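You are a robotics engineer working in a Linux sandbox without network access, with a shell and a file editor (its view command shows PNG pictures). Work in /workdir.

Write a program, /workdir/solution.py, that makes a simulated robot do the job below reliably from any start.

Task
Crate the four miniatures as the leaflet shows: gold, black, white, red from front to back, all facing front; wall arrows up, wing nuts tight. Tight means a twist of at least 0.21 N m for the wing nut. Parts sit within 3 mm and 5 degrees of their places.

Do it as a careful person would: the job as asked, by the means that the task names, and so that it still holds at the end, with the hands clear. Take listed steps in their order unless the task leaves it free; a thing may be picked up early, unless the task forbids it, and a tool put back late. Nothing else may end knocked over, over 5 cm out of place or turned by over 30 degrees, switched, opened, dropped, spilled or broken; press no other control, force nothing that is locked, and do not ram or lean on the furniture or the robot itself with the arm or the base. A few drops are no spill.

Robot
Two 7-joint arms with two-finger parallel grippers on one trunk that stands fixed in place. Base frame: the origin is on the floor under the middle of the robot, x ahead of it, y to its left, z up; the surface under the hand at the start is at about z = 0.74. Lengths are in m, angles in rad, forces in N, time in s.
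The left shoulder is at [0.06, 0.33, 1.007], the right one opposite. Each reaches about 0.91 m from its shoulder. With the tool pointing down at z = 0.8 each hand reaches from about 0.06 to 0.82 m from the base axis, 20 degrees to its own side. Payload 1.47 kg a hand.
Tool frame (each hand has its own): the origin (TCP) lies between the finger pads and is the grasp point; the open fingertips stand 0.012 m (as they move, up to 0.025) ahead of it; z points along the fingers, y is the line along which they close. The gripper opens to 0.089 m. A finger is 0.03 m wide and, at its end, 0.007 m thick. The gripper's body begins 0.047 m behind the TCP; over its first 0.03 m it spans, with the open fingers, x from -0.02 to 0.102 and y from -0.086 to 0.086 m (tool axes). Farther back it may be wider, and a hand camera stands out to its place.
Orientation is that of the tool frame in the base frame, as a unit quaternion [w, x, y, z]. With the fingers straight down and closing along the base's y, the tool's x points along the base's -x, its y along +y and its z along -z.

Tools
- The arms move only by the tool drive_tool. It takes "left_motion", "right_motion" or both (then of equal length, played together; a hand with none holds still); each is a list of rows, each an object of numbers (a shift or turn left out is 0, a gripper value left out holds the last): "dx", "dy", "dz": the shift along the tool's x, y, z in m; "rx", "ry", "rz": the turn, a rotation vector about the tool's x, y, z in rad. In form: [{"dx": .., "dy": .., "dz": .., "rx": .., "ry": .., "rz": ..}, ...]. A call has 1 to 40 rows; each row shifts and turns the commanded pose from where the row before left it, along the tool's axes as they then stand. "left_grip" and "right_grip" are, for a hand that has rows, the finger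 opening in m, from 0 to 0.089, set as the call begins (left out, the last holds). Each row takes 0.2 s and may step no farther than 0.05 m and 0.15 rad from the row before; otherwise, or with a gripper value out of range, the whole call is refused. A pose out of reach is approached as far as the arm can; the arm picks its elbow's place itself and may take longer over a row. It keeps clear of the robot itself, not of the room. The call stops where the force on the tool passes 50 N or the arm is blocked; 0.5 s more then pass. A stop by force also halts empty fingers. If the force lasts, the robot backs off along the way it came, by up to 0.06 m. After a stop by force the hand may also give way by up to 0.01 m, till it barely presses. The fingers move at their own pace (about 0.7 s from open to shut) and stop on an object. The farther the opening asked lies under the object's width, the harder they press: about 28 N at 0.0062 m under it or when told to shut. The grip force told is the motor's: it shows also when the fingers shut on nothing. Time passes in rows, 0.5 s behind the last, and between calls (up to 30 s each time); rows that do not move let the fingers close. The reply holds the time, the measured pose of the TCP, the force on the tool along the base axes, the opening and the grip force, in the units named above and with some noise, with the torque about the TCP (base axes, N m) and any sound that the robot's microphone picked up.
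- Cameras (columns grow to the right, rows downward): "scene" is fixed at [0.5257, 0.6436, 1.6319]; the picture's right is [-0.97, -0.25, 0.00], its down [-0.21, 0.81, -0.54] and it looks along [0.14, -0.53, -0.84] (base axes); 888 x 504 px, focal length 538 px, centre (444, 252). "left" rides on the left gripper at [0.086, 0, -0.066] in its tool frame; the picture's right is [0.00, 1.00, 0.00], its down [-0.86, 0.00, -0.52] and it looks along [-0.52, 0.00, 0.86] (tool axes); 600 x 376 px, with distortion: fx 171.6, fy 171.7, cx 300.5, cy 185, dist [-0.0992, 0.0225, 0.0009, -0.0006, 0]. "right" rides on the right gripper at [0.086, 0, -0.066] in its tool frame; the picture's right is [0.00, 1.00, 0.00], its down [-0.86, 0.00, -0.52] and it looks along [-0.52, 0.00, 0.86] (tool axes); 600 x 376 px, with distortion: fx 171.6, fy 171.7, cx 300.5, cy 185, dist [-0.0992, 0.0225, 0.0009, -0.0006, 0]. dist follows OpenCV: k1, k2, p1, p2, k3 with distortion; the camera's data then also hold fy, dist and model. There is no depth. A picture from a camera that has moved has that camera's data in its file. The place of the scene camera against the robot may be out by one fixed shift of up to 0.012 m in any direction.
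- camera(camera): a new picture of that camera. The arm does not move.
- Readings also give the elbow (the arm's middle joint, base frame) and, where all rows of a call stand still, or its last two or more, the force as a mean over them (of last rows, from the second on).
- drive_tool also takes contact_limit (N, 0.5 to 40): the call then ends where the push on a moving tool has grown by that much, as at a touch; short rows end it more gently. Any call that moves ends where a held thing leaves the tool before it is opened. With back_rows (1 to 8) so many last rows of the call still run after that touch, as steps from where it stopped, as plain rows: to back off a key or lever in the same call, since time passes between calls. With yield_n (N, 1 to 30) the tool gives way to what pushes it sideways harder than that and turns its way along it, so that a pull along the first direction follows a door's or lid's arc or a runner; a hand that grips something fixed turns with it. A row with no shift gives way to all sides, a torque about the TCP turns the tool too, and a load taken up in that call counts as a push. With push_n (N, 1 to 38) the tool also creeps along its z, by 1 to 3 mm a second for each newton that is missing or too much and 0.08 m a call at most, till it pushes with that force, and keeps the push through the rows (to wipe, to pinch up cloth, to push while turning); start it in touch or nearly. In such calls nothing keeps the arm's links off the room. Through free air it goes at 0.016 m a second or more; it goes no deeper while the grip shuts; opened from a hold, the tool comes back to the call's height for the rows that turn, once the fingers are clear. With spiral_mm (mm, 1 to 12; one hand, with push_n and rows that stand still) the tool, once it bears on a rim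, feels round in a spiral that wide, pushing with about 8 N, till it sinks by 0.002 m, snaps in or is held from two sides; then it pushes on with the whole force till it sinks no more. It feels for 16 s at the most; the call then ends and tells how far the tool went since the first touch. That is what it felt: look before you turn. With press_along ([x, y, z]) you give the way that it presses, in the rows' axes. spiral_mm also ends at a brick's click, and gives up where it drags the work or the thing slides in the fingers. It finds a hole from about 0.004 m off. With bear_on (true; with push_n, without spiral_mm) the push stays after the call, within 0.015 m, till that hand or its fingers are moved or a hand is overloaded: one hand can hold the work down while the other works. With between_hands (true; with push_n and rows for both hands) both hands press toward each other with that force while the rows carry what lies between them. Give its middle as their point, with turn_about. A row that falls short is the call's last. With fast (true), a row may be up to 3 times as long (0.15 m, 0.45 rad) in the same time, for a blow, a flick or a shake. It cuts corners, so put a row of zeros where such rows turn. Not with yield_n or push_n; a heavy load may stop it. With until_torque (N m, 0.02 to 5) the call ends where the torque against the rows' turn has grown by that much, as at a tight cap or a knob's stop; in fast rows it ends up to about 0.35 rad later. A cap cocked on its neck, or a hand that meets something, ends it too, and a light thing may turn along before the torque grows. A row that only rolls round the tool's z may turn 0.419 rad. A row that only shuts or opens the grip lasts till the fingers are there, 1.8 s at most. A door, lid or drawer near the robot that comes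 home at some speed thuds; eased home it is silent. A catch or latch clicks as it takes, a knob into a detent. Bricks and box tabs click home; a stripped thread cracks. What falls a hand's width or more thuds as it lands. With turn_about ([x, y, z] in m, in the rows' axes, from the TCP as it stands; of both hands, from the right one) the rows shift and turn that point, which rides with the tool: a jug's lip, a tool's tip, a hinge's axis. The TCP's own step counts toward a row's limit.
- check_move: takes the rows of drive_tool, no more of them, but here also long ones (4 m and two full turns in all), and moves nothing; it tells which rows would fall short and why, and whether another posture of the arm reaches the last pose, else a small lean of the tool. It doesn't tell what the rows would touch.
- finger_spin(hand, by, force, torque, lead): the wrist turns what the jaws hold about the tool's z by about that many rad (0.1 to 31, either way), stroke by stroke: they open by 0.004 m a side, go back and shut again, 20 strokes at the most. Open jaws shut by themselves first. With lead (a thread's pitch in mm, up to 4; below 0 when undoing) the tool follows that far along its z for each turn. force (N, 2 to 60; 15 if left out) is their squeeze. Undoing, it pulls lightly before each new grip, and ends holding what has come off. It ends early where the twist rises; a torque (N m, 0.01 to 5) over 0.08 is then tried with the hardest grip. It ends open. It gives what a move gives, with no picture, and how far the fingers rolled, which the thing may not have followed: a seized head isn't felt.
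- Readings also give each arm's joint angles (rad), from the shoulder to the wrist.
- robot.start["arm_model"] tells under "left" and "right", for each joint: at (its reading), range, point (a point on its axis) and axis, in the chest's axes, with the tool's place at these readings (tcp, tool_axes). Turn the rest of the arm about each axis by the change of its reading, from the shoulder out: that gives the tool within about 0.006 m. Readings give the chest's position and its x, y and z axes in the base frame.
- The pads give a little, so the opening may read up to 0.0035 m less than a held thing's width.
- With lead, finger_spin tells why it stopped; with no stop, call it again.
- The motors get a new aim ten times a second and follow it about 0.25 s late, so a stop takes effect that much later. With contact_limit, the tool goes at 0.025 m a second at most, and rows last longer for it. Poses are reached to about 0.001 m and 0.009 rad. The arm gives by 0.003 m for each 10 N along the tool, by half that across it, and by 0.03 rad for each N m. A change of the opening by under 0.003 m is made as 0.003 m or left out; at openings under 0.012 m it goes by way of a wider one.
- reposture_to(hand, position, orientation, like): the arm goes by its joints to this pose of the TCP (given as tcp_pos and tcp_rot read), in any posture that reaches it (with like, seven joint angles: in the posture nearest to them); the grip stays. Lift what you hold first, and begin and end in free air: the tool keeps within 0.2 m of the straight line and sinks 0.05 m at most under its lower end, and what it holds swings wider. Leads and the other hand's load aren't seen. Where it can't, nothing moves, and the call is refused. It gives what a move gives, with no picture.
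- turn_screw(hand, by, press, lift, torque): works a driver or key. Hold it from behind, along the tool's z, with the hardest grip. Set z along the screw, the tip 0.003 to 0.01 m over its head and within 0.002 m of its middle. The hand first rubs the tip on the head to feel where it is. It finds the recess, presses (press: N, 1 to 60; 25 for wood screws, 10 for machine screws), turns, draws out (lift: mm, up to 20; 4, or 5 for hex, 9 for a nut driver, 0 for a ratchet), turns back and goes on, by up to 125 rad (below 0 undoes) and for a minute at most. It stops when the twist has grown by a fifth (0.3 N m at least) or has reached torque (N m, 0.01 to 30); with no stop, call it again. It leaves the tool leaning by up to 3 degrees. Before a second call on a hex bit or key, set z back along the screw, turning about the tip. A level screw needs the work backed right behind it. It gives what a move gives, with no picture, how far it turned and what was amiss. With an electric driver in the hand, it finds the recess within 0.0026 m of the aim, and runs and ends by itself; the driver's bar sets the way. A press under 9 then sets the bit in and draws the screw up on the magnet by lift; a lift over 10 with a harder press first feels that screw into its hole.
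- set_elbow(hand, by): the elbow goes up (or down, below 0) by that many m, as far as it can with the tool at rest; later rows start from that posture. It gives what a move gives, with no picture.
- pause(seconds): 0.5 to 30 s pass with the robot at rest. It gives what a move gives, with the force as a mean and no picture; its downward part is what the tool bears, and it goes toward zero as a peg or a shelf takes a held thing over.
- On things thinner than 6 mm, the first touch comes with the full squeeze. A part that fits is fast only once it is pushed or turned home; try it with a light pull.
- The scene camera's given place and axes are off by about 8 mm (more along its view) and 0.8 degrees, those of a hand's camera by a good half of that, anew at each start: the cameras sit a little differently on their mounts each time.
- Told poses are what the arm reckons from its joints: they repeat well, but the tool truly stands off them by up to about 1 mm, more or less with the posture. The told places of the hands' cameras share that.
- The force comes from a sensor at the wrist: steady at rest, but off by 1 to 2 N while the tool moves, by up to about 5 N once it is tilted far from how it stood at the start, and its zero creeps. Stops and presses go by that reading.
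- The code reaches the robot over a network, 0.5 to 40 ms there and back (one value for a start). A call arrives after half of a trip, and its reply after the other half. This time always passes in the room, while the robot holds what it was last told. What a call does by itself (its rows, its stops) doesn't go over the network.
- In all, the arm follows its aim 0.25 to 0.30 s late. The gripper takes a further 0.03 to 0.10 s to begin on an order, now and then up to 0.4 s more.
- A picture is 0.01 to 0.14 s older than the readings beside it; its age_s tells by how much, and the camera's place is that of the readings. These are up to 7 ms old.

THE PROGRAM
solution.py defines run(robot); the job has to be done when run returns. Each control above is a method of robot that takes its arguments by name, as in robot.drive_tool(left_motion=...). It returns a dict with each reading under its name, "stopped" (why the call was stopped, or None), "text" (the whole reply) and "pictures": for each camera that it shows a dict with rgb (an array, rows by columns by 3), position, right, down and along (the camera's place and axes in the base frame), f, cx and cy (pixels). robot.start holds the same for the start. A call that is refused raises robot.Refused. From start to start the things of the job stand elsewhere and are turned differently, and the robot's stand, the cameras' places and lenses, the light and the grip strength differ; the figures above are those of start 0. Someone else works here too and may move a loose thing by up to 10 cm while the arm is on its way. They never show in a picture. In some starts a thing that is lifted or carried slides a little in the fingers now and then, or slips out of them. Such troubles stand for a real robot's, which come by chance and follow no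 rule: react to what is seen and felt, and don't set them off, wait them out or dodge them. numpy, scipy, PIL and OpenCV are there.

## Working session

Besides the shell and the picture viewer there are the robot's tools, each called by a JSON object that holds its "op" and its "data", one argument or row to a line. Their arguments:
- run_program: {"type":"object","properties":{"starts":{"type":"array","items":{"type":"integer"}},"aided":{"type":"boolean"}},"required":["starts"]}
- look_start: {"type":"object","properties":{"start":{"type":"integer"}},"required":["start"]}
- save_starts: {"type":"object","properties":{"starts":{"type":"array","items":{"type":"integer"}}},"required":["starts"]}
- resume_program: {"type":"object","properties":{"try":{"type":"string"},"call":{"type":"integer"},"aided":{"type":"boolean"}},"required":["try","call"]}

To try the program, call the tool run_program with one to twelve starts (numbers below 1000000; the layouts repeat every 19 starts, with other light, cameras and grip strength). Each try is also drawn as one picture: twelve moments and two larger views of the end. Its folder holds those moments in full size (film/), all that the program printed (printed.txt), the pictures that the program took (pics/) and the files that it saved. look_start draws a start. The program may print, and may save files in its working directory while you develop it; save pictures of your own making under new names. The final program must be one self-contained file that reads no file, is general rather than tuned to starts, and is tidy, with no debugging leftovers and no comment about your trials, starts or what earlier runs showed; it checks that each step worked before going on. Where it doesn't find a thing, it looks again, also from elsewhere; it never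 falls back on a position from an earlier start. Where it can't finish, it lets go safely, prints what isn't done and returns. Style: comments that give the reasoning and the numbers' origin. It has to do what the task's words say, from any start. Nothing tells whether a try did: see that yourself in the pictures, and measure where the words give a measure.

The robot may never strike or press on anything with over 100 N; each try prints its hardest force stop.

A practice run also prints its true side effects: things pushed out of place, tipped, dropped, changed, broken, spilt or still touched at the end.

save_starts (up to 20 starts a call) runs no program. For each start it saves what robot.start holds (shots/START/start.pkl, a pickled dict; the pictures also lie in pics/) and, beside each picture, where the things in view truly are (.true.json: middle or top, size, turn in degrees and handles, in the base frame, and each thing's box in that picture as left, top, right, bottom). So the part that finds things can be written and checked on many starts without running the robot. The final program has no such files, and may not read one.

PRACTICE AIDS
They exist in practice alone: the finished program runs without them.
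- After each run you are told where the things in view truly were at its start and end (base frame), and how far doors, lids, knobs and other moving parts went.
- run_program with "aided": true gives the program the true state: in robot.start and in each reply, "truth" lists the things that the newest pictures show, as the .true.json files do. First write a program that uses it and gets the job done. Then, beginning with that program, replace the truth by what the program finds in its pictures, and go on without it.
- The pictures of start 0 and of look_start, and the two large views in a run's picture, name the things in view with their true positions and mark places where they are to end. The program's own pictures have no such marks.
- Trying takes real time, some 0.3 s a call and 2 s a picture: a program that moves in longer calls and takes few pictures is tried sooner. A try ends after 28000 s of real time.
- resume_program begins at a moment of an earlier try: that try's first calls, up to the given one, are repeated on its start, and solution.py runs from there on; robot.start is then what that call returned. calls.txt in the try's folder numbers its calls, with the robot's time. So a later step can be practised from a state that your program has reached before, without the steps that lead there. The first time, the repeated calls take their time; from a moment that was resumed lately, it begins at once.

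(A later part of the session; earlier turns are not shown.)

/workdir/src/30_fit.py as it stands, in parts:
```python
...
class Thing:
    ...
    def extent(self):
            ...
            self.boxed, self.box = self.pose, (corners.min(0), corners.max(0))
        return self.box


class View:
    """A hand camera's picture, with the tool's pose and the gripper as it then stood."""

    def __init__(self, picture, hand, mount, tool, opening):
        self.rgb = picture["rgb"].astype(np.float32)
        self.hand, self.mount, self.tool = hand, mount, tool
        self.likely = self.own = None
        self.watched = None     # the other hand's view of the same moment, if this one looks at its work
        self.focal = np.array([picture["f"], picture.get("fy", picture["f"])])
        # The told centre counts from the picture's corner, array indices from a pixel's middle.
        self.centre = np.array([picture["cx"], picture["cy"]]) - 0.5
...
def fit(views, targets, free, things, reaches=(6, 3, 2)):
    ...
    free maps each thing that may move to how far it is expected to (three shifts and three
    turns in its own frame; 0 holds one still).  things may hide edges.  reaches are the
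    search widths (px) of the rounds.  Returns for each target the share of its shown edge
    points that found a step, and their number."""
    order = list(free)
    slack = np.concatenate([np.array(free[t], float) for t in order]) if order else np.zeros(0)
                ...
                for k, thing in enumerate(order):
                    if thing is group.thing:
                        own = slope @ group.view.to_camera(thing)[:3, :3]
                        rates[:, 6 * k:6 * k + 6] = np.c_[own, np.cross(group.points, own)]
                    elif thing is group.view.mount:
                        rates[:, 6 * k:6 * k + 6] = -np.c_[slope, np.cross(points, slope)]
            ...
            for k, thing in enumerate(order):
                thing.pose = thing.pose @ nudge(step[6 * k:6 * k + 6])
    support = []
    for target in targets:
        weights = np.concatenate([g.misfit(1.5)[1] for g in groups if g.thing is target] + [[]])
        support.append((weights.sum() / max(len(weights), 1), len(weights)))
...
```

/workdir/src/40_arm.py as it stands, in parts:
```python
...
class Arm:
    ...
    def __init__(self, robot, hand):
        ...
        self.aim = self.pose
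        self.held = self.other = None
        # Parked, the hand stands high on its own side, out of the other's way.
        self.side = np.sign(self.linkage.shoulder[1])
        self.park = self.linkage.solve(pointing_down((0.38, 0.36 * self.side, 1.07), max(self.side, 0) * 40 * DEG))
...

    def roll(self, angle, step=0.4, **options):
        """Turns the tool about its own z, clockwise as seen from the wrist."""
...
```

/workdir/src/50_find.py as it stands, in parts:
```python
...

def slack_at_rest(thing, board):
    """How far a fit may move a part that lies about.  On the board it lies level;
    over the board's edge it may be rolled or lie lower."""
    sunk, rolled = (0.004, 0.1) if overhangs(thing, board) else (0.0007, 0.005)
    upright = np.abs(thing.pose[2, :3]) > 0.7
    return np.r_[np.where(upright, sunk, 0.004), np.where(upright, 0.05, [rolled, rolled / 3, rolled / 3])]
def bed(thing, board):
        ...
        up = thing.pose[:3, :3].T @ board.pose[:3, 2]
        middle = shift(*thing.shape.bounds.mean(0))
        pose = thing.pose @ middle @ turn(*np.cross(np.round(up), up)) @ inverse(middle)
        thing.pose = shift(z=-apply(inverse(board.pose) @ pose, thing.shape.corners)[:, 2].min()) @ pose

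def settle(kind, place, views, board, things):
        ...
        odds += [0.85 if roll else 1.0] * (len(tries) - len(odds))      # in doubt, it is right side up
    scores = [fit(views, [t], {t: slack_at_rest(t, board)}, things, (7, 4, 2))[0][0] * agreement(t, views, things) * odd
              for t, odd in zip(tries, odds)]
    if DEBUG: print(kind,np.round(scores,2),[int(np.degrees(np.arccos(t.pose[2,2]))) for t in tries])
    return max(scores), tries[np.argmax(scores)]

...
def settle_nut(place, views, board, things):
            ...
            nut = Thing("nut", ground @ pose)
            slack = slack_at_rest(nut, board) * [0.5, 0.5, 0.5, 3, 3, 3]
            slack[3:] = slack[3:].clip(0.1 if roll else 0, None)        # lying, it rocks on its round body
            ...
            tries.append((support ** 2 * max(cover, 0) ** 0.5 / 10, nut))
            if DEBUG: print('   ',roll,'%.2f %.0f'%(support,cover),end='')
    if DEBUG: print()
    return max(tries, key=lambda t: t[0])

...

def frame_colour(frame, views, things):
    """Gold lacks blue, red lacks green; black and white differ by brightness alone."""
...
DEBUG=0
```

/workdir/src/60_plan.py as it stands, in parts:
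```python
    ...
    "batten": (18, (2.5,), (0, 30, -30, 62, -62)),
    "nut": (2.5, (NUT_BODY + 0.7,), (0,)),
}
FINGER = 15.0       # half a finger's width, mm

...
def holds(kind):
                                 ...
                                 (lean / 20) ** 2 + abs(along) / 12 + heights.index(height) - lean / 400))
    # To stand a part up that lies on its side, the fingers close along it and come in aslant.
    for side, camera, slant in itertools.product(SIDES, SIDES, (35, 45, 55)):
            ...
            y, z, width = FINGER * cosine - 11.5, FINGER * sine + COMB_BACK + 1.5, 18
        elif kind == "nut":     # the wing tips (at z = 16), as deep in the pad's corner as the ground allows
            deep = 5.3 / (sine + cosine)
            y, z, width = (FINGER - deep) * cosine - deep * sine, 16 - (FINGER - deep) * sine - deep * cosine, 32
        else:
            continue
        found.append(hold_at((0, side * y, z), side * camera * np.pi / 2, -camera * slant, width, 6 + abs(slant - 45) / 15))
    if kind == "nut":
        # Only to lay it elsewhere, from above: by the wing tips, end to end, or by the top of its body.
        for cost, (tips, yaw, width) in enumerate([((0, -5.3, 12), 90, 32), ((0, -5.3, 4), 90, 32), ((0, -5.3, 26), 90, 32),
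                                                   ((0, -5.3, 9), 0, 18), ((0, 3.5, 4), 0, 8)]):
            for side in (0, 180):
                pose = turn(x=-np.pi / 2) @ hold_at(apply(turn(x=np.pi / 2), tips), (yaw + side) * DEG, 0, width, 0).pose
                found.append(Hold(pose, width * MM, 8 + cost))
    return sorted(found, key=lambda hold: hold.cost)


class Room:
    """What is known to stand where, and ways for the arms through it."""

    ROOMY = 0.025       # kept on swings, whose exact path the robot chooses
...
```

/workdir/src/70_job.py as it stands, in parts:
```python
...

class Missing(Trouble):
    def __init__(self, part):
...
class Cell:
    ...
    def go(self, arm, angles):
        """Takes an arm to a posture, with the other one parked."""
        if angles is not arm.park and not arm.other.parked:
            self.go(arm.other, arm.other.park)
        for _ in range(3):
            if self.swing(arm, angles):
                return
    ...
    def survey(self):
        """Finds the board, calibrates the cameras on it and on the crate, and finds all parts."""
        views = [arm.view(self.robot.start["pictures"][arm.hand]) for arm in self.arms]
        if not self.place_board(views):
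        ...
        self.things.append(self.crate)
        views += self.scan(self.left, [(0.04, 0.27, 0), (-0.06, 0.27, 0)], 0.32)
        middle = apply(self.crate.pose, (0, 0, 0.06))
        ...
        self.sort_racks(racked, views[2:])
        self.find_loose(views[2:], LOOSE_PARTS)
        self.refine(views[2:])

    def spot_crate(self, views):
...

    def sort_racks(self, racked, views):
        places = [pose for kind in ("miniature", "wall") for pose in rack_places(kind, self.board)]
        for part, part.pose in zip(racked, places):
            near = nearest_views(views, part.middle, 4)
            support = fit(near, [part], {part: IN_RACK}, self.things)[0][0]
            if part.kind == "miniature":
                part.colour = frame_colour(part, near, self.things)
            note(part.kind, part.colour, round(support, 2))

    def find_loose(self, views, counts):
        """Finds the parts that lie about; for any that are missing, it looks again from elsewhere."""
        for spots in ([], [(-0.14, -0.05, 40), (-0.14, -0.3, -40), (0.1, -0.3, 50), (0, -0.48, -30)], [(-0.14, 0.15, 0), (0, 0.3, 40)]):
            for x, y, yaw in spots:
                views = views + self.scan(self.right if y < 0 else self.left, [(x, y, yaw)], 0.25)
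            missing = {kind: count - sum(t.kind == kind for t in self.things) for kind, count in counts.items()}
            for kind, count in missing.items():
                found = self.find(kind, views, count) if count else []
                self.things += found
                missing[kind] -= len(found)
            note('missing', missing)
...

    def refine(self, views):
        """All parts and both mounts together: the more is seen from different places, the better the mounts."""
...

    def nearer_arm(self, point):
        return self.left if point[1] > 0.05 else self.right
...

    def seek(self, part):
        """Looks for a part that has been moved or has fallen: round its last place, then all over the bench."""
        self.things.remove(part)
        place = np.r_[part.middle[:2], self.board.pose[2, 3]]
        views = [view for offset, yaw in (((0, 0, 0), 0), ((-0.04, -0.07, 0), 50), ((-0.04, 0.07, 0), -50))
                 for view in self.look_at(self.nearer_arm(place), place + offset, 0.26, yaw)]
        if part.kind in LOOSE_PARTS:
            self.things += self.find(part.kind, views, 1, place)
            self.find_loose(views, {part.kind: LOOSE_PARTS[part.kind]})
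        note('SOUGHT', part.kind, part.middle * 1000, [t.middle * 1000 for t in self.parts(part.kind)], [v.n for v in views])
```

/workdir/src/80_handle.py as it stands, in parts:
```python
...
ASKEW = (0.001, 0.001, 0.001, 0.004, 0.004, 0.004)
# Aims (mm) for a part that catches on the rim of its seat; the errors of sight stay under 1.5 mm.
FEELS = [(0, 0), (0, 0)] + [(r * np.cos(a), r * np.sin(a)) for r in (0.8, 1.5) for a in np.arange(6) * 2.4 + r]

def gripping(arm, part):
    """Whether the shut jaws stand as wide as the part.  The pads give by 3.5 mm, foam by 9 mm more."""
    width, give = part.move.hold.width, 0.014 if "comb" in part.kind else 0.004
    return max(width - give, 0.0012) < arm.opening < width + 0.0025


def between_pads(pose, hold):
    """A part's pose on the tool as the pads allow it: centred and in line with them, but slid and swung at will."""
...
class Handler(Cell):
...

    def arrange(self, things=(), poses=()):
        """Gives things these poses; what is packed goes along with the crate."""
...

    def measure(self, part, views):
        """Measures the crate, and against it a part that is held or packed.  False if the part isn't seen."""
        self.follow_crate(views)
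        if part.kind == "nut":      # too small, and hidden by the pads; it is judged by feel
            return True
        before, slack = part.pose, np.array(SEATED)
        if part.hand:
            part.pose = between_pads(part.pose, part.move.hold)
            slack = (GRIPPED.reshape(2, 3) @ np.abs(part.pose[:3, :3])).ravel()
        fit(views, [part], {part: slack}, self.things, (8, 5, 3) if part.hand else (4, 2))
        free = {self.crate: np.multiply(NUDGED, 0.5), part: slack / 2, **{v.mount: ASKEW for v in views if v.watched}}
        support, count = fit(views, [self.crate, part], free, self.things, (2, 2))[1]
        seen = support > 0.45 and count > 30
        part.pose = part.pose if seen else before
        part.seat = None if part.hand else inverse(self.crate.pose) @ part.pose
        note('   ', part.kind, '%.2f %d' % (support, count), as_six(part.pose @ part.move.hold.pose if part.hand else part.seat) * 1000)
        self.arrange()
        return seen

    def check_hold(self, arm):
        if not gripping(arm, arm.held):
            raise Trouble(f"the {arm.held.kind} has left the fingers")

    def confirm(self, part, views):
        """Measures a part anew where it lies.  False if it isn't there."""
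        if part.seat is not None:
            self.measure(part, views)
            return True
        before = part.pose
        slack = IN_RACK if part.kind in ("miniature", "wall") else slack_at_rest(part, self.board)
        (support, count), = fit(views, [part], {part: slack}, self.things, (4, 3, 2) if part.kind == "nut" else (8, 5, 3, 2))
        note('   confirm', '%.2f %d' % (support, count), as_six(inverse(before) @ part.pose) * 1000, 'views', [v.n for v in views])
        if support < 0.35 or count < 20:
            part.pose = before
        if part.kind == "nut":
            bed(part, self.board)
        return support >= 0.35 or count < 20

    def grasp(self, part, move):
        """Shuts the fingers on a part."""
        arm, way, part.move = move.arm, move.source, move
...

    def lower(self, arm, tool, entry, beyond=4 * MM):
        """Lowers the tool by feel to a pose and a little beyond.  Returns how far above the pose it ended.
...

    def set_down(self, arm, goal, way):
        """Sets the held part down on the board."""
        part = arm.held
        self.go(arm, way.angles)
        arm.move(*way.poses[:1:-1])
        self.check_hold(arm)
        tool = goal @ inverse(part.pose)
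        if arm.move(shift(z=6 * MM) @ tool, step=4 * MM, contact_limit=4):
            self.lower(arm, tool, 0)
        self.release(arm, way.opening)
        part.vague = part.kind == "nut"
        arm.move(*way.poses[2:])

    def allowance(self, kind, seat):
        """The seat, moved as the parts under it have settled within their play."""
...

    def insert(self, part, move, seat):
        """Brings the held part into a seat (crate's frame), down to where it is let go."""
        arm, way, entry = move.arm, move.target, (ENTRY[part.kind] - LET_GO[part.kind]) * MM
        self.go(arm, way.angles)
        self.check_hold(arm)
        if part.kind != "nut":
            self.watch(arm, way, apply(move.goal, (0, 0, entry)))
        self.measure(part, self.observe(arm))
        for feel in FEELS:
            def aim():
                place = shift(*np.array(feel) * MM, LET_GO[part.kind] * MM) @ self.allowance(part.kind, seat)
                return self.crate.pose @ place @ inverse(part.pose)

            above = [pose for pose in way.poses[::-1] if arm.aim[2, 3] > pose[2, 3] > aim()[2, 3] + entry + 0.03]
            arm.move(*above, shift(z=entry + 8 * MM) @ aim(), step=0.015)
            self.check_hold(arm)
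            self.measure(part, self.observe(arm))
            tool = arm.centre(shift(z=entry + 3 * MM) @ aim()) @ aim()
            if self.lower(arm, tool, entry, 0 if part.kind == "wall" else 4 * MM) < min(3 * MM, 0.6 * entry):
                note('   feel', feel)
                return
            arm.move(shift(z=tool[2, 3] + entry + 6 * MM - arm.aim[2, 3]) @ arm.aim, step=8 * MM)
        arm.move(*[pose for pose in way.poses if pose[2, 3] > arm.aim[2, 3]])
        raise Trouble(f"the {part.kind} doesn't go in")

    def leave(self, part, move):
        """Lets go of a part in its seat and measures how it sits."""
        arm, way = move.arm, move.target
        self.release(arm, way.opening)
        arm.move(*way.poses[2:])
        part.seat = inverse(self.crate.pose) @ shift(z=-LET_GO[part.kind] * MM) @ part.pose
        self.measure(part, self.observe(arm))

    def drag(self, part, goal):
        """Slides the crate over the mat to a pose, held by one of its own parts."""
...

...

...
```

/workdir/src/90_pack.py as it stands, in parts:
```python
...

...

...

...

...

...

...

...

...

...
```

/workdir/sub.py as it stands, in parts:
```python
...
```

View /workdir/v/a.png

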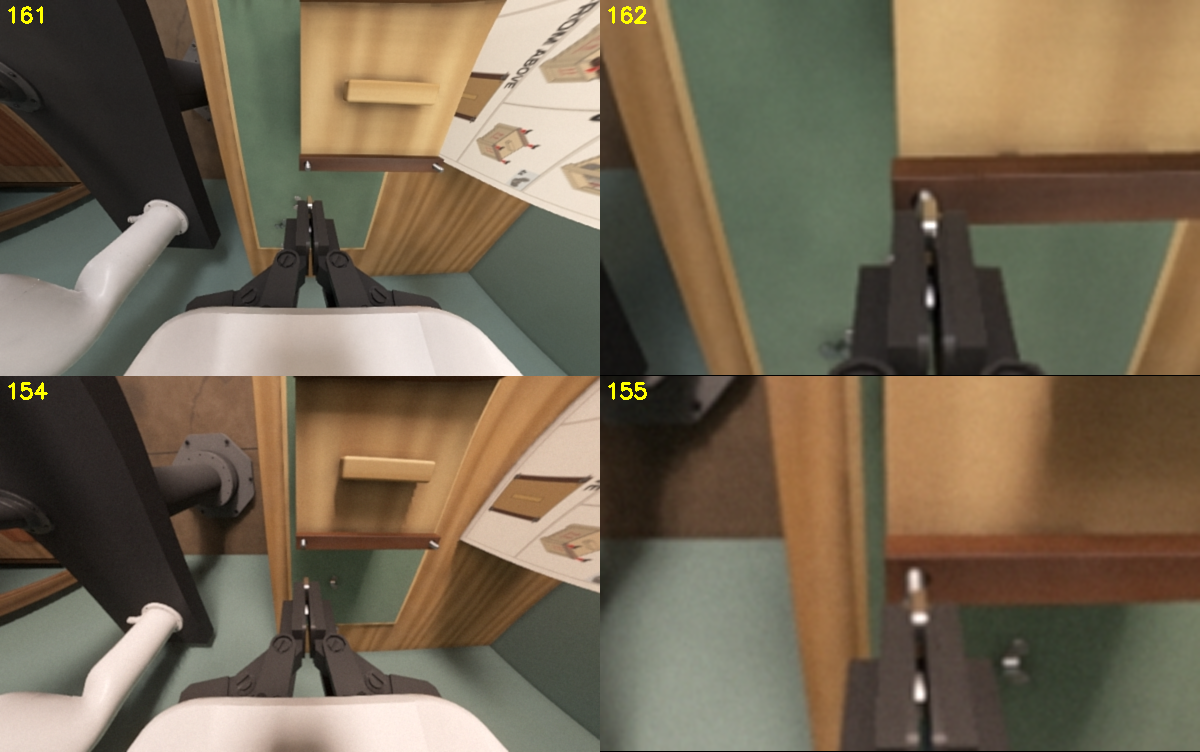

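```bash
cd /workdir && mkdir -p bak && cp -r src bak/src_022
python - <<'E'
from sub import sub
# ---- fit: riders
sub('30_fit.py','''    turns in its own frame; 0 holds one still).  things may hide edges.  reaches are the
    search widths (px) of the rounds.  Returns for each target the share of its shown edge
    points that found a step, and their number."""
''','''    turns in its own frame; 0 holds one still).  A packed target that isn't free rides on the
    crate.  things may hide edges.  reaches are the search widths (px) of the rounds.  Returns
    for each target the share of its shown edge points that found a step, and their number."""
    riders = [t for t in targets if t.seat is not None and t not in free]
''')
sub('30_fit.py','''                    if thing is group.thing:
                        own = slope @ group.view.to_camera(thing)[:3, :3]
                        rates[:, 6 * k:6 * k + 6] = np.c_[own, np.cross(group.points, own)]
''','''                    if thing is group.thing or thing.kind == "crate" and group.thing in riders:
                        seen = group.view.to_camera(thing)
                        own = slope @ seen[:3, :3]
                        rates[:, 6 * k:6 * k + 6] = np.c_[own, np.cross(apply(inverse(seen), points), own)]
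''')
sub('30_fit.py','''                thing.pose = thing.pose @ nudge(step[6 * k:6 * k + 6])
''','''                thing.pose = thing.pose @ nudge(step[6 * k:6 * k + 6])
                for rider in riders if thing.kind == "crate" else ():
                    rider.pose = thing.pose @ rider.seat
''')
# ---- arm: retreat
sub('40_arm.py','''        self.held = self.other = None
''','''        self.held = self.other = None
        self.exit = []      # while the hand is down among the parts, the poses that lead back up
''')
sub('40_arm.py','''    def roll(self, angle''','''    def retreat(self):
        """Rises into free air alongside the way by which the hand came down."""
        passed = [pose for pose in self.exit if pose[2, 3] < self.aim[2, 3] + 5 * MM] or self.exit[:1]
        goals = [shift(*pose[:2, 3] - passed[-1][:2, 3], pose[2, 3] - self.aim[2, 3]) @ self.aim
                 for pose in self.exit[len(passed):]]
        self.exit = []
        if goals:
            self.move(*goals, step=0.015)

    def roll(self, angle''')
# ---- find
sub('50_find.py','''def slack_at_rest(thing, board):
    """How far a fit may move a part that lies about.  On the board it lies level;
    over the board's edge it may be rolled or lie lower."""
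    sunk, rolled = (0.004, 0.1) if overhangs(thing, board) else (0.0007, 0.005)
''','''def slack_at_rest(thing, askew=False):
    """How far a fit may move a part that lies about.  On the board it lies level;
    over the board's edge it may be askew: rolled, or lying lower."""
    if thing.kind not in RESTS:     # in a rack it is held across, leans a little, and can slide along
        return np.array((0.01, 0.001, 0.0007, 0.01, 0.003, 0.005))
    sunk, rolled = (0.004, 0.1) if askew else (0.0007, 0.005)
''')
sub('50_find.py','''fit(views, [t], {t: slack_at_rest(t, board)}, things, (7, 4, 2))[0][0] * agreement(t, views, things) * odd
              for t, odd in zip(tries, odds)]
    if DEBUG: print(kind,np.round(scores,2),[int(np.degrees(np.arccos(t.pose[2,2]))) for t in tries])
''','''fit(views, [t], {t: slack_at_rest(t, overhangs(t, board))}, things, (7, 4, 2))[0][0]
              * agreement(t, views, things) * odd for t, odd in zip(tries, odds)]
''')
sub('50_find.py','slack_at_rest(nut, board) *','slack_at_rest(nut, overhangs(nut, board)) *')
sub('50_find.py','''            if DEBUG: print('   ',roll,'%.2f %.0f'%(support,cover),end='')
    if DEBUG: print()
''','')
s=open('src/50_find.py').read()
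i=s.index('def frame_colour')
s=s[:i]+'''def name_frames(frames, views, things):
    """Gives the miniatures their colours by rank, as the black one's sheen makes it look grey:
    gold has the least blue, red the most red, and black is the darker of the rest."""
    seen = {frame: face_colour(frame, nearest_views(views, frame.middle, 4), things,
                               range(-55, 56, 10), (-2, 0, 2), (FRAME_HEIGHT,), (0, 0, 1)) for frame in frames}
    if any(colour is None for colour in seen.values()):
        return False
    for name, feature, pick in (("gold", 2, min), ("red", 1, max), ("black", 0, min), ("white", 0, max)):
        frame = pick(seen, key=lambda frame: seen[frame][feature])
        frame.colour = name
        del seen[frame]
    return True


def faces_forward(frame, views, things):
    """Whether the picture is on the model's -y side, or None if neither side shows.
    Red over blue is about -0.25 in a picture's sky, and 0.75 on the brown back."""
    votes = []
    for side in SIDES:
        seen = face_colour(frame, views, things, range(-40, 41, 10), (5 * side,), (56, 62, 68), (0, side, 0))
        if seen is not None:
            votes.append(side * (seen[1] - seen[2] - 0.42))
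    note('  facing', frame.colour, np.array(votes))
    return sum(votes) > 0 if votes else None


def arrows_up(wall, views, things):
    """The arrows stand on a red bar 35 mm over the wall's lower edge; the same spot under the upper edge is bare.
    None if they don't show."""
    for side in SIDES:
        low, high = (face_colour(wall, views, things, (-4, 0, 4), (2.5 * side,), zs, (0, side, 0))
                     for zs in ((34, 35, 36), (76, 77, 78)))
        if low is not None and high is not None and abs(low[1] - high[1]) > 0.08:
            note('  arrows %.2f' % (low[1] - high[1]))
            return low[1] > high[1]
    return None


def rack_places(kind, board):
    y = FRAME_RACK_Y if kind == "miniature" else WALL_RACK_Y
    return [board.pose @ flat(x * MM, y * MM, 0, -np.pi / 2) for x in RACK_X]
'''
open('src/50_find.py','w').write(s)
# ---- plan: holds
s=open('src/60_plan.py').read()
i=s.index('    # To stand a part up that lies on its side'); j=s.index('class Room')
s=s[:i]+'''    if kind == "nut":
        # Lying, it is taken from above.  With only its wing tips in the pads' corners, it can be stood up;
        # the other holds serve to lay it elsewhere first.  The fingertips stay 1.5 mm over the ground.
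        for cost, (y, z, yaw, width) in enumerate([(-5.3, 26, 90, 32), (-5.3, 12, 90, 32), (-5.3, 4, 90, 32),
                                                   (-5.3, 9, 0, 18), (3.5, 4, 0, 8)]):
            for side in (0, 180):
                hold = hold_at((0, -z, y), (yaw + side) * DEG, 0, width, 8 + cost)
                found.append(hold._replace(pose=turn(x=-np.pi / 2) @ hold.pose))
    elif kind in TIPPED:
        # On its side or upside down, a long part is taken by its top, 7 to 9 mm deep.
        for roll, yaw, lean, along in itertools.product(RESTS[kind][1:], (0, np.pi), (0, 20, -20, 40), (0, 32, -32)):
            rest, (_, width, height) = resting(kind, roll)
            tips = 0.63 * height / MM + FINGER * abs(np.sin(lean * DEG)) / 2
            hold = hold_at((along, 0, tips), yaw, lean, width / MM, 6 + (lean / 20) ** 2 + abs(along) / 12)
            found.append(hold._replace(pose=inverse(rest) @ hold.pose))
    return sorted(found, key=lambda hold: hold.cost)


'''+s[j:]
s=s.replace('(NUT_BODY + 0.7,)','(NUT_BODY + 2.0,)')
s=s.replace('''FINGER = 15.0 ''','''# Set on its edge and tipped by this many degrees, a long part falls onto its next side: that is about 10 more
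# than brings its middle over the edge, and leaves the lower finger clear of the mat.
TIPPED = {"black comb": 55, "blue comb": 56, "batten": 45}
FINGER = 15.0 ''')
open('src/60_plan.py','w').write(s)
E
python - <<'E'
import sys; sys.path.insert(0,'/workdir')
from dev import *
print(apply(turn(x=np.pi/2),(0,-5.3,26)), resting('nut',90))
E
```

```text
[  0.  -26.   -5.3] (array([[ 1.  ,  0.  ,  0.  ,  0.  ],
       [ 0.  ,  0.  , -1.  ,  0.01],
       [ 0.  ,  1.  ,  0.  ,  0.01],
       [ 0.  ,  0.  ,  0.  ,  1.  ]]), array([0.03, 0.02, 0.01]))
```

```bash
cd /workdir && python - <<'E'
from sub import sub
F='70_job.py'
sub(F,'''        """Takes an arm to a posture, with the other one parked."""
''','''        """Takes an arm to a posture, with the other one parked."""
        arm.retreat()
''')
sub(F,'''        """Finds the board, calibrates the cameras on it and on the crate, and finds all parts."""''',
'''        """Finds the board, calibrates the cameras on it and on the crate, and finds all parts.
        Returns the pictures."""''')
sub(F,'[(0.04, 0.27, 0), (-0.06, 0.27, 0)], 0.32)','[(0.05, 0.27, 0), (-0.05, 0.27, 0), (-0.15, 0.27, 0)], 0.32)')
sub(F,'''        self.find_loose(views[2:], LOOSE_PARTS)
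        self.refine(views[2:])
''','''        self.find_loose(views[2:], LOOSE_PARTS)
        return views[2:]
''')
s=open('src/'+F).read()
i=s.index('    def sort_racks'); j=s.index('    def find_loose')
s=s[:i]+'''    def sort_racks(self, racked, views):
        """Measures what stands in the racks, and tells the miniatures' colours and which way each part faces."""
        places = [pose for kind in ("miniature", "wall") for pose in rack_places(kind, self.board)]
        for part, part.pose in zip(racked, places):
            support = fit(nearest_views(views, part.middle, 4), [part], {part: slack_at_rest(part)}, self.things)[0][0]
            note(part.kind, round(support, 2))
        if not name_frames(self.parts("miniature"), views, self.things):
            raise Trouble("the miniatures are not in sight")
        for part in racked:
            check = faces_forward if part.kind == "miniature" else arrows_up
            proper = check(part, views, self.things)
            for aside in (-0.14, 0.14):
                if proper is None:
                    proper = check(part, self.look_at(self.left, part.middle + (aside - 0.05, 0, 0), 0.24, 0), self.things)
            if proper is not None and not proper:
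                note('FLIPPED', part.kind)
                part.pose = part.pose @ about_middle(part, turn(z=np.pi) if part.kind == "miniature" else turn(y=np.pi))

'''+s[j:]
i=s.index('    def refine'); j=s.index('    def nearer_arm')
s=s[:i]+'''    def refine(self, views, rise):
        """Fits all parts and both mounts together, on a board that has been felt to lie this much higher."""
        for thing in self.things:
            thing.pose = shift(z=rise) @ thing.pose
        for arm in self.arms:
            arm.mount.pose = shift(z=-rise) @ arm.mount.pose
        self.board.pose = flat(*self.board.pose[:3, 3], yaw_of(self.board.pose))
        bed(self.crate, self.board)
        parts = [t for t in self.things if t.kind in GRIPS and t.kind != "nut"]
        free = {t: slack_at_rest(t, overhangs(t, self.board)) for t in parts}
        free.update({t: np.multiply(LEVEL, (1, 1, 0, 0, 0, 1)) for t in (self.crate, self.board)})
        free.update({arm.mount: MOUNT_SLACK for arm in self.arms})
        fit(views, parts + [self.crate, self.board], free, self.things, (4, 3, 2, 2))
        for thing in parts:
            bed(thing, self.board)
        self.room.furnish(self.board, *self.edges)
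        note('refined', [as_six(inverse(TOLD_MOUNT) @ a.mount.pose) * 1000 for a in self.arms])

    def free_spots(self, part, zones=()):
        """Upright poses on the mat, well clear of all else and outside the zones; first those that both arms reach easily."""
        racks = Thing("racks", self.board.pose, Shape([box((-140, 140), (140, 400), (0, 20), drawn=False)]))
        others = [t for t in self.things if t not in (part, self.board) and t.hand is None] + [racks]
        spots = [self.board.pose @ flat(x * MM, y * MM, 0, yaw * DEG)
                 for x in range(-140, 141, 20) for y in range(-400, 141, 10) for yaw in (0, 90)[:1 + (part.kind != "nut")]]
        # A nut needs room for a slanting hand; long parts are laid close by the crate, to leave that room.
        room, beside = (0.04, 0.22) if part.kind == "nut" else (0.02, 0.1)
        spots.sort(key=lambda spot: np.hypot((spot[0, 3] - 0.44) / 2, spot[1, 3] - self.crate.pose[1, 3] + beside))
        given = []
        for spot in spots:
            skin = apply(spot, part.shape.skin)
            if ((np.abs(apply(inverse(self.board.pose), skin)[:, :2]) / MM < MAT).all()
                    and all(np.abs(spot - earlier).max() > 0.025 for earlier in given)
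                    and all(t.distance(skin) > room for t in others) and all(zone.distance(skin) > 0 for zone in zones)):
                given.append(spot)
                yield spot

'''+s[j:]
i=s.index('    def seek')
s=s[:i]+'''    def seek(self, part):
        """Finds a part that has been moved or has fallen: near its last place, or else anywhere on the bench.
        Returns it, or None."""
        self.things[:] = [t for t in self.things if t is not part]
        place = np.r_[part.middle[:2], part.extent[0][2]]
        views = [view for offset, yaw in (((0, 0, 0), 0), ((-0.04, -0.07, 0), 50), ((-0.04, 0.07, 0), -50), ((-0.13, 0, 0), 0))
                 for view in self.look_at(self.nearer_arm(place), place + offset, 0.26, yaw)]
        known = list(self.things)
        if part.kind in LOOSE_PARTS:
            self.things += self.find(part.kind, views, 1, place)
            self.find_loose(views, {part.kind: LOOSE_PARTS[part.kind]})
        else:
            best = (0.55, None)
            for slide in (0, 10, -10, 20, -20):
                thing = Thing(part.kind, part.pose @ shift(slide * MM))
                (support, count), = fit(views, [thing], {thing: (0.005, 0.003, 0.003, 0.03, 0.03, 0.03)}, known, (8, 5, 3, 2))
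                if support > best[0]:
                    best, thing.colour = (support, thing), part.colour
            self.things += [best[1]] * (best[1] is not None)
        found = next((t for t in self.things if t not in known), None)
        note('SOUGHT', part.kind, part.middle * 1000, found and (found.middle * 1000, found.pose[2, :3]), [v.n for v in views])
        return found
'''
open('src/'+F,'w').write(s)
sub('30_fit.py','''        return self.box

''','''        return self.box

    def distance(self, points):
        """At least how far the nearest of the points lies outside it, up to 0.05 m."""
        return self.shape.clearance(apply(inverse(self.pose), points), 0.05).min()


def about_middle(thing, turned):
    """A turn about a thing's middle, in its own frame."""
    middle = shift(*thing.shape.bounds.mean(0))
    return middle @ turned @ inverse(middle)

''')
sub('50_find.py','''        middle = shift(*thing.shape.bounds.mean(0))
        pose = thing.pose @ middle @ turn(*np.cross(np.round(up), up)) @ inverse(middle)
''','''        pose = thing.pose @ about_middle(thing, turn(*np.cross(np.round(up), up)))
''')

F='80_handle.py'
s=open('src/'+F).read()
i=s.index('def gripping'); j=s.index('def between_pads')
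s=s[:i]+'''def gripping(arm, part):
    """Whether the shut jaws stand as wide as the part.  Foam gives by about 9 mm."""
    width, give = part.move.hold.width, 0.014 if "comb" in part.kind else 0.002
    return max(width - give, EMPTY) < arm.opening < width + 0.002


'''+s[j:]
s=s.replace('''# Aims (mm) for a part''','''EMPTY = 0.0012      # jaws that stand closer than this hold nothing
# Aims (mm) for a part''')
i=s.index('    def follow_crate'); j=s.index('    def arrange')
s=s[:i]+'''    def shell(self):
        """The crate, and the parts on top that hide most of it from above once it is shut."""
        return [self.crate] + self.parts("lid", True) + self.parts("batten", True)

    def follow_crate(self, views, but=None):
        """Measures the crate anew.  A true fit finds 0.65 to 0.85 of its edges, a false one under 0.6."""
        bed(self.crate, self.board)
        free = {self.crate: NUDGED, **{v.mount: ASKEW for v in views if v.watched}}
        before = [thing.pose for thing in free]
        best, poses = 0.5, before
        for yaw, reaches in [(0, (5, 3, 2))] + [(yaw, (14, 9, 5, 3, 2)) for yaw in (0, 3, -3, 6, -6)]:
            self.arrange(free, [before[0] @ turn(z=yaw * DEG)] + before[1:])
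            supports, counts = np.transpose(fit(views, [t for t in self.shell() if t is not but], free, self.things, reaches))
            if counts.sum() > 100 and np.average(supports, weights=counts) > best + 0.01:
                best, poses = np.average(supports, weights=counts), [thing.pose for thing in free]
            if best > 0.65 or counts.sum() <= 100:
                break
        self.arrange(free, poses)
        note('   crate', '%.2f %d' % (best, counts.sum()), yaw, as_six(inverse(before[0]) @ self.crate.pose) * 1000, 'views', [v.n for v in views])

'''+s[j:]
i=s.index('    def measure'); j=s.index('    def lower')
s=s[:i]+'''    def measure(self, part, views):
        """Measures the crate, and against it a part that is held or packed.  False if the part isn't seen there."""
        self.follow_crate(views, part)
        before, slack, guesses = part.pose, np.array(SEATED), [part.pose]
        if part.hand:
            # It may have slid down by some mm, and swung.  A nut is too small to be measured better than it was gripped.
            slack = (GRIPPED.reshape(2, 3) @ np.abs(before[:3, :3])).ravel()
            slack *= (0.2, 1, 1, 1, 0.3, 1) if part.kind == "nut" else 1
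            guesses = [turn(y=swung * DEG) @ between_pads(before @ shift(z=-slid * MM), part.move.hold)
                       for slid, swung in ((0, 0), (4, 0), (8, 0), (4, 6), (4, -6), (12, 0))]
        best, pose = 0.0, before
        for part.pose in guesses:
            reaches = (8, 5, 3, 2) if part.hand and part.kind != "nut" else (4, 2)
            (support, count), = fit(views, [part], {part: slack}, self.things, reaches)
            if support > best + 0.03:
                best, pose = support, part.pose
            if best > 0.65:
                break
        seen = best > 0.45 and count > 30
        part.pose = pose if seen else before
        if seen:
            free = {self.crate: np.multiply(NUDGED, 0.5), part: slack / 2, **{v.mount: ASKEW for v in views if v.watched}}
            fit(views, [t for t in self.shell() if t is not part] + [part], free, self.things, (2, 2))
        part.seat = None if part.hand else inverse(self.crate.pose) @ part.pose
        note('   ', part.kind, '%.2f %d' % (best, count), as_six(part.pose @ part.move.hold.pose if part.hand else part.seat) * 1000)
        self.arrange()
        return seen

    def check_hold(self, arm):
        if not gripping(arm, arm.held):
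            raise Trouble(f"the {arm.held.kind} has left the fingers")

    def creep(self, arm, *goals):
        """Moves where nothing should be touched, slowly enough to stop softly if something is."""
        if not arm.move(*goals, step=5 * MM, contact_limit=8):
            raise Trouble(f"the {arm.hand} hand was stopped on its way down")

    def descend(self, arm, way, height):
        """Comes down a way until this high over its end."""
        self.go(arm, way.angles)
        arm.exit = way.poses
        self.creep(arm, *[pose for pose in way.poses[::-1] if pose[2, 3] > way.poses[0][2, 3] + height - MM])

    def touch_mat(self):
        """Sight leaves the board's height open by 3 mm, too much for a nut.  One touch with shut fingers,
        on a spot where a nut could stand, settles it.  Returns how much higher it lies than was seen."""
        arm, probe = self.right, Thing("nut", np.eye(4))
        way = next(filter(None, (self.room.way(arm, probe, spot, holds("nut")[0]) for spot in self.free_spots(probe))), None)
        if way is None:
            raise Trouble("no spot on the mat is free")
        arm.grip(0)
        self.descend(arm, way, 0)
        rest = arm.read("contact_force")[2]
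        for _ in range(18):
            arm.move(shift(z=-MM) @ arm.aim)
            if arm.read("contact_force")[2] > rest + 2:
                rise = arm.pose[2, 3] - tip_reach(0) - self.board.pose[2, 3]
                note('TOUCH rise %.2f z %.2f' % (rise * 1000, (rise + self.board.pose[2, 3]) * 1000), arm.read("contact_force")[2] - rest, arm.opening)
                arm.retreat()
                return rise
        raise Trouble("the mat is not where it was seen")

    def confirm(self, part, view):
        """Measures a part anew where it lies.  False if it isn't there: true fits find 0.55 to 0.9 of its edges."""
        if part.seat is not None:
            self.measure(part, [view])
            return True
        before, small = part.pose, part.kind == "nut"
        (support, count), = fit([view], [part], {part: slack_at_rest(part)}, self.things, (4, 3, 2) if small else (8, 5, 3, 2))
        note('   confirm', '%.2f %d' % (support, count), as_six(inverse(before) @ part.pose) * 1000, 'views', view.n)
        seen = support > (0.35 if small else 0.5) and count >= 20
        part.pose = part.pose if seen else before
        if small:
            bed(part, self.board)
        return seen or count < 20

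    def grasp(self, part, move):
        """Shuts the fingers on a part."""
        arm, way, part.move = move.arm, move.source, move
        arm.retreat()
        arm.grip(way.opening)
        # A last look from 60 mm up, in case someone has moved the part.
        self.descend(arm, way, 0.06)
        if self.confirm(part, arm.look()):
            tool = part.pose @ move.hold.pose
            # A part that leans on the board's edge would drop off it, so the lower finger meets it first.
            tool = tool @ shift(y=MM * np.sign(tool[2, 1]) * (abs(tool[2, 1]) > 0.15))
            self.creep(arm, shift(z=0.04) @ tool)
            # A lying nut's lower wing may touch the ground, so the fingers feel for that and stay just over it.
            feel = 2.5 * MM * (part.kind == "nut" and part.pose[2, 2] < 0.7)
            if arm.move(shift(z=6 * MM) @ tool, step=5 * MM, contact_limit=6):
                if not arm.move(shift(z=-feel) @ tool, step=MM, contact_limit=4) and feel:
                    note('   ground', (arm.pose[:3, 3] - tool[:3, 3]) * 1000, arm.read('contact_force'))
                    arm.move(shift(z=MM) @ arm.aim)
            note('   down', as_six(inverse(tool) @ arm.pose) * 1000, arm.read('contact_force'), arm.reply['stopped'], 'q3 %.2f' % arm.angles[2])
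            if arm.pose[2, 3] < tool[2, 3] + 3 * MM:
                arm.grip(0)
                note('   shut %.1f' % (arm.opening * 1000), arm.read('contact_force'), arm.read('gripper_force'))
                if gripping(arm, part):
                    return
                arm.grip(way.opening)
        raise Missing(part)

    def pick(self, part, move):
        arm = move.arm
        self.grasp(part, move)
        part.origin = part.pose
        part.pose = between_pads(inverse(arm.pose) @ part.pose, move.hold)
        arm.held, part.hand, part.seat = part, arm.hand, None
        if "comb" in part.kind and part.origin[2, 2] > 0.7:
            part.shape = comb_shape(part.kind, round(arm.opening / MM + 0.5))
        if arm.move(shift(z=0.025) @ arm.aim, step=6 * MM):
            arm.retreat()
        self.check_hold(arm)

    def release(self, arm, opening):
        part = arm.held
        part.pose, part.shape, part.hand, arm.held = arm.pose @ part.pose, SHAPES[part.kind], None, None
        arm.grip(opening)
        note('   open', arm.read('contact_force'))
        if abs(arm.aim[2, 1]) > 0.5:        # a tipped part lies on the lower finger, which is drawn out from under it
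            arm.move(arm.aim @ shift(z=-0.03), step=4 * MM)
        arm.move(shift(z=0.02) @ arm.aim, step=5 * MM)

'''+s[j:]
i=s.index('    def set_down'); j=s.index('    def allowance')
s=s[:i]+'''    def set_down(self, arm, goal, way):
        """Sets the held part down, by feel."""
        part = arm.held
        self.descend(arm, way, 0.04)
        if arm.opening < EMPTY:
            raise Trouble(f"the {part.kind} has left the fingers")
        tool = goal @ inverse(part.pose)
        if arm.move(shift(z=6 * MM) @ tool, step=4 * MM, contact_limit=4):
            self.lower(arm, tool, 0)
        self.release(arm, way.opening)
        part.vague = part.kind == "nut"
        arm.retreat()

'''+s[j:]
i=s.index('    def insert'); j=s.index('    def drag')
s=s[:i]+'''    def insert(self, part, move, seat):
        """Brings the held part into a seat (crate's frame), down to where it is let go."""
        arm, way, entry = move.arm, move.target, (ENTRY[part.kind] - LET_GO[part.kind]) * MM
        self.go(arm, way.angles)
        self.check_hold(arm)
        self.watch(arm, way, apply(move.goal, (0, 0, entry)))
        self.measure(part, self.observe(arm))
        arm.exit = way.poses
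        for feel in FEELS:
            def aim():
                place = shift(*np.array(feel) * MM, LET_GO[part.kind] * MM) @ self.allowance(part.kind, seat)
                return self.crate.pose @ place @ inverse(part.pose)

            above = [pose for pose in way.poses[::-1] if arm.aim[2, 3] > pose[2, 3] > aim()[2, 3] + entry + 0.03]
            self.creep(arm, *above, shift(z=entry + 10 * MM) @ aim())
            self.check_hold(arm)
            self.measure(part, self.observe(arm))
            tool = arm.centre(shift(z=entry + 3 * MM) @ aim()) @ aim()
            height = self.lower(arm, tool, entry, 0 if part.kind == "wall" else 4 * MM)
            self.check_hold(arm)
            if height < min(3 * MM, 0.6 * entry):
                note('   feel', feel)
                return
            arm.move(shift(z=tool[2, 3] + entry + 8 * MM - arm.aim[2, 3]) @ arm.aim, step=8 * MM)
        raise Trouble(f"the {part.kind} doesn't go in")

    def leave(self, part, move):
        """Lets go of a part in its seat and measures how it sits.  False if it isn't seen there."""
        self.release(move.arm, move.target.opening)
        move.arm.retreat()
        part.seat = inverse(self.crate.pose) @ shift(z=-LET_GO[part.kind] * MM) @ part.pose
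        self.arrange()
        return self.measure(part, self.observe(move.arm))

'''+s[j:]
s=s.replace('''        arm.move(shift(z=0.05) @ arm.aim, step=0.01)
        arm.move(*move.target.poses[3:])
''','''        arm.exit = move.target.poses
        arm.retreat()
''')
s=s.replace('''        arm.move(shift(z=-MM) @ arm.aim)
        arm.roll(min(2.1''','''        self.go(arm.other, arm.other.park)
        arm.move(shift(z=-MM) @ arm.aim)
        arm.roll(min(2.1''')
s=s.replace('''            arm.grip(FORK)
            self.go(arm, nut.move.target.angles)
            self.follow_crate([arm.look()])
''','''            arm.grip(FORK)
            self.descend(arm, nut.move.target, 0.06)
            self.follow_crate([arm.look()])
''')
s=s.replace('''                arm.move(shift(z=0.05) @ arm.aim)
                return
''','''                arm.retreat()
                return
''')
open('src/'+F,'w').write(s)

F='90_pack.py'
s=open('src/'+F).read()
i=s.index('    def free_spots'); j=s.index('    def pull_needed')
s=s[:i]+'''    def surroundings(self, pull, margin):
        """The zone within so many mm of the crate, as it stands and as it is drawn nearer."""
        reach = 88 + margin
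        return Thing("zone", self.crate.pose, Shape([box((-reach - pull / MM, reach), (-reach, reach), (-20, 60), drawn=False)]))

    def set_aside(self, parts, zone, useful):
        """Stands one of the parts upright on a free spot that is useful for it.  If none can be stood up
        from where it lies, one is first laid down elsewhere.  False if neither can be done."""
        for upright, part in [(True, p) for p in parts] + [(False, p) for p in parts if p.pose[2, 2] < 0.7]:
            roll = 90 * round(np.arctan2(*part.pose[2, 1:3]) / (np.pi / 2))
            rest, yaws = resting(part.kind, roll)[0], (0, 180)
            if part.kind == "nut":
                # Quite upright, it would have the fingers in the mat; from a tilt of 20 degrees it rights itself.
                yaws = np.array((90, 45, 135, 0, 180, -90)) * (1 if upright else -1)
                rest = shift(z=4.5 * MM) @ turn(x=20 * DEG) if upright and roll else rest
            elif upright and roll:
                rest = shift(z=MM) @ resting(part.kind, roll - np.sign(roll) * TIPPED[part.kind])[0]
            spots = (spot for spot in itertools.islice(self.free_spots(part, [zone]), 40) if useful(part, spot))
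            goals = [spot @ turn(z=yaw * DEG) @ rest for spot in itertools.islice(spots, 8) for yaw in yaws]
            move = self.room.best_move(part, part.pose, goals)
            if move:
                note('ASIDE', part.kind, upright, roll, move.arm.hand, 'cost %.1f' % move.hold.cost, 'from', part.middle * 1000, 'to', move.goal[:3, 3] * 1000)
                self.pick(part, move)
                self.set_down(move.arm, move.goal, move.target)
                if roll and part.kind != "nut":
                    self.seek(part)
                return True
        note('NO ASIDE', parts[0].kind, [p.middle * 1000 for p in parts])
        return False

'''+s[j:]
i=s.index('    def make_room'); j=s.index('    def draw_near')
s=s[:i]+'''    def stays_in_reach(self, part, pose):
        """Whether a part can be taken from this pose to its seats when the crate has been drawn near and walled in."""
        now, walls = self.crate.pose, Shape([box((-89, 89), (-89, 89), (0, POST_TOP - 3), drawn=False)])
        self.arrange([self.crate], [shift(-self.pull_needed()) @ now])
        self.things.append(Thing("fixture", self.crate.pose, walls))
        reached = all(self.plan(part, pose, step) for step in LEAFLET if step.kind == part.kind)
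        self.things.pop()
        self.arrange([self.crate], [now])
        return reached

    def make_room(self):
        """Clears away what is in the crate's path, and what its contents would put out of the gripper's reach."""
        pull = self.pull_needed()
        note('PULL', pull)
        for part in self.parts("batten") + self.parts("nut"):
            # The gripper's body is 52 mm wide to each side, and a nut may have to be taken from any side.
            zone = self.surroundings(pull, 60 if part.kind == "nut" else 10)
            if zone.distance(apply(part.pose, part.shape.skin)) < 0 or (
                    part.kind == "batten" and part.pose[2, 2] > 0.7 and not self.stays_in_reach(part, part.pose)):
                if part.vague:
                    self.look_closer(part)
                self.set_aside([part], zone, self.stays_in_reach if part.kind == "batten" else lambda *_: True)

'''+s[j:]
i=s.index('    def choose'); j=s.index('    def sits_well')
s=s[:i]+'''    def choose(self, step):
        """A part for a step, and the move that takes it there.  One that sits badly in this seat comes first."""
        for _ in range(5):
            parts = [part for part in self.parts(step.kind) if part.colour == step.colour]
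            parts = [part for part in parts if self.misplaced(part, step.seat)[0] < 0.03] or parts
            if not parts:
                raise Trouble(f"no {step.kind} is left to be found")
            for part in parts:
                if part.vague:
                    self.look_closer(part)
                move = self.plan(part, part.pose, step)
                if move:
                    return part, move
            if step.kind not in LOOSE_PARTS or not self.set_aside(
                    parts, self.surroundings(0, 52), lambda part, spot: self.plan(part, spot, step)):
                break
        raise Trouble(f"no {step.kind} can be brought to its place")

'''+s[j:]
s=s.replace('''        self.leave(part, move)
        if not self.sits_well(part, seat):
            # One pair of pictures can mislead; two more from other sides decide.
            self.measure(part, [view for yaw in (60, -60) for view in self.look_at(move.arm, part.middle, 0.22, yaw)])
            if not self.sits_well(part, seat):
                part.seat = None
                raise Trouble(f"the {part.kind} sits badly")
''','''        if not (self.leave(part, move) and self.sits_well(part, seat)):
            # One pair of pictures can mislead; three more from other sides decide.
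            seen = self.measure(part, [view for yaw in (60, 0, -60) for view in self.look_at(move.arm, part.middle, 0.22, yaw)])
            if not (seen and self.sits_well(part, seat)):
                part.seat = None
                raise Trouble(f"the {part.kind} sits badly") if seen else Missing(part)
''')
i=s.index('    def recover'); j=s.index('    def persist')
s=s[:i]+'''    def recover(self, trouble):
        """Empties the hands, and finds what has gone astray.  What is still held goes back where it came from."""
        for arm in self.arms:
            part = arm.held
            if part and arm.opening > EMPTY:
                self.set_down(arm, part.origin, part.move.source)
            elif part:
                part.pose, part.shape, part.hand, arm.held = part.origin, SHAPES[part.kind], None, None
            trouble = Missing(part) if part else trouble
        if isinstance(trouble, Missing) and not self.seek(trouble.part):
            raise Lost(f"a {trouble.part.kind} can't be found")

'''+s[j:]
s=s.replace('''        self.survey()
        home''','''        views = self.survey()
        self.refine(views, self.touch_mat())
        home''')
s=s.replace('''        for action in [lambda: self.recover(None)] + [functools.partial(self.go, arm, arm.park) for arm in self.arms]:
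            try:
                action()
            except (Trouble, self.robot.Refused) as trouble:
''','''        for action in [lambda: self.recover(None)] + [functools.partial(self.go, arm, arm.park) for arm in self.arms]:
            try:
                action()
            except (Trouble, Lost, self.robot.Refused) as trouble:
''').replace('''    except (Trouble, robot.Refused) as trouble:''','''    except (Trouble, Lost, robot.Refused) as trouble:''')
open('src/'+F,'w').write(s)
sub('70_job.py','''class Missing(Trouble):''','''class Lost(Exception):
    """A part is gone for good, so the job can't be finished."""


class Missing(Trouble):''')
sub('../t15.py',"    def survey(s): pass\n","    def survey(s): pass\n    def refine(s,*a): pass\n    def touch_mat(s): pass\n    def seek(s,p):\n        r=90*round(np.arctan2(*p.pose[2,1:3])/(np.pi/2)-.01*np.sign(p.pose[2,1])); p.pose=flat(*p.middle[:2],s.board.pose[2,3],yaw_of(p.pose))@resting(p.kind,r)[0]\n")
sub('../t15.py',"def leave(s,*a): pass","def leave(s,*a): return True")
sub('../t15.py',"if abs(goal[2,2]-.94)>.02 else","if abs(goal[2,2]-.94)>.02 or s.p.kind!='nut' else")
sub('../t15.py',"p.kind=='nut' or print","print")
E
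cat > src/x15.py <<'E'
_run=run
def run(robot):
    try: _run(robot)
    except Exception: note(traceback.format_exc()); save(_CELL[0],'end')
E
./build.sh src/x15.py && (python t15.py runs/022_start{39,40,42,43,44,45,47,48,49} > v/d1.txt 2>&1 & python t15.py runs/022_start{51,52,53} runs/012_start{0,3,8,12} > v/d2.txt 2>&1; wait; cat v/d1.txt v/d2.txt | sed 's/  */ /g; s/\.[0-9]*\( \|\]\)/\1/g' | grep -v "^PULL\|drag (\|ASIDE nut True 90 right cost 8" | cut -c1-130)
```

```text
layout runs/022_start39
ASIDE batten True 0 left cost 0 from [449 85 752] to [447 -44 746]
cpu 19
layout runs/022_start40
ASIDE nut False 90 right cost 8 from [ 388 -435 754] to [ 446 -234 754]
cpu 26
layout runs/022_start42
ASIDE batten True 0 left cost 0 from [448 85 754] to [447 -44 748]
 FAIL 4 Trouble('no miniature is left to be found')
cpu 7
layout runs/022_start43
ASIDE black comb True 0 left cost 2 from [356 2 761] to [347 -74 748]
 FAIL 4 Trouble('no miniature is left to be found')
cpu 18
layout runs/022_start44
 FAIL 4 Trouble('no miniature is left to be found')
cpu 4
layout runs/022_start45
ASIDE batten True 0 right cost 0 from [499 35 752] to [ 438 -164 746]
NO ASIDE nut [array([ 587.09, -396.67, 746 ])]
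 FAIL 18 Trouble('no nut can be brought to its place')
cpu 17
layout runs/022_start47
ASIDE batten True 0 left cost 0 from [539 101 753] to [ 526 -104 747]
ASIDE batten True 0 right cost 0 from [474 74 753] to [ 486 -104 747]
ASIDE nut False 90 right cost 10 from [ 636 -371 745] to [ 495 -134 754]
ASIDE nut False 90 right cost 12 from [ 599 -364 745] to [ 495 -134 754]
cpu 35
layout runs/022_start48
cpu 20
layout runs/022_start49
ASIDE batten True 0 left cost 0 from [448 85 752] to [446 -43 746]
cpu 17
layout runs/022_start51
ASIDE nut False 90 right cost 12 from [ 389 -357 745] to [ 445 -135 754]
cpu 24
layout runs/022_start52
cpu 17
layout runs/022_start53
ASIDE black comb True -90 right cost 6 from [ 331 -142 750] to [447 -81 754]
ASIDE batten True 0 left cost 0 from [471 98 752] to [447 -44 746]
cpu 22
layout runs/012_start0
ASIDE batten True 0 right cost 0 from [499 34 753] to [ 477 -155 747]
cpu 18
layout runs/012_start3
 NO WATCH black comb
 NO WATCH black comb
cpu 21
layout runs/012_start8
NO ASIDE batten [array([275.17, 224.83, 753 ])]
ASIDE nut False 90 right cost 8 from [ 364 -330 755] to [ 456 -184 755]
cpu 30
layout runs/012_start12
ASIDE nut False 90 right cost 12 from [ 531 -460 745] to [ 456 -234 753]
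cpu 21
```

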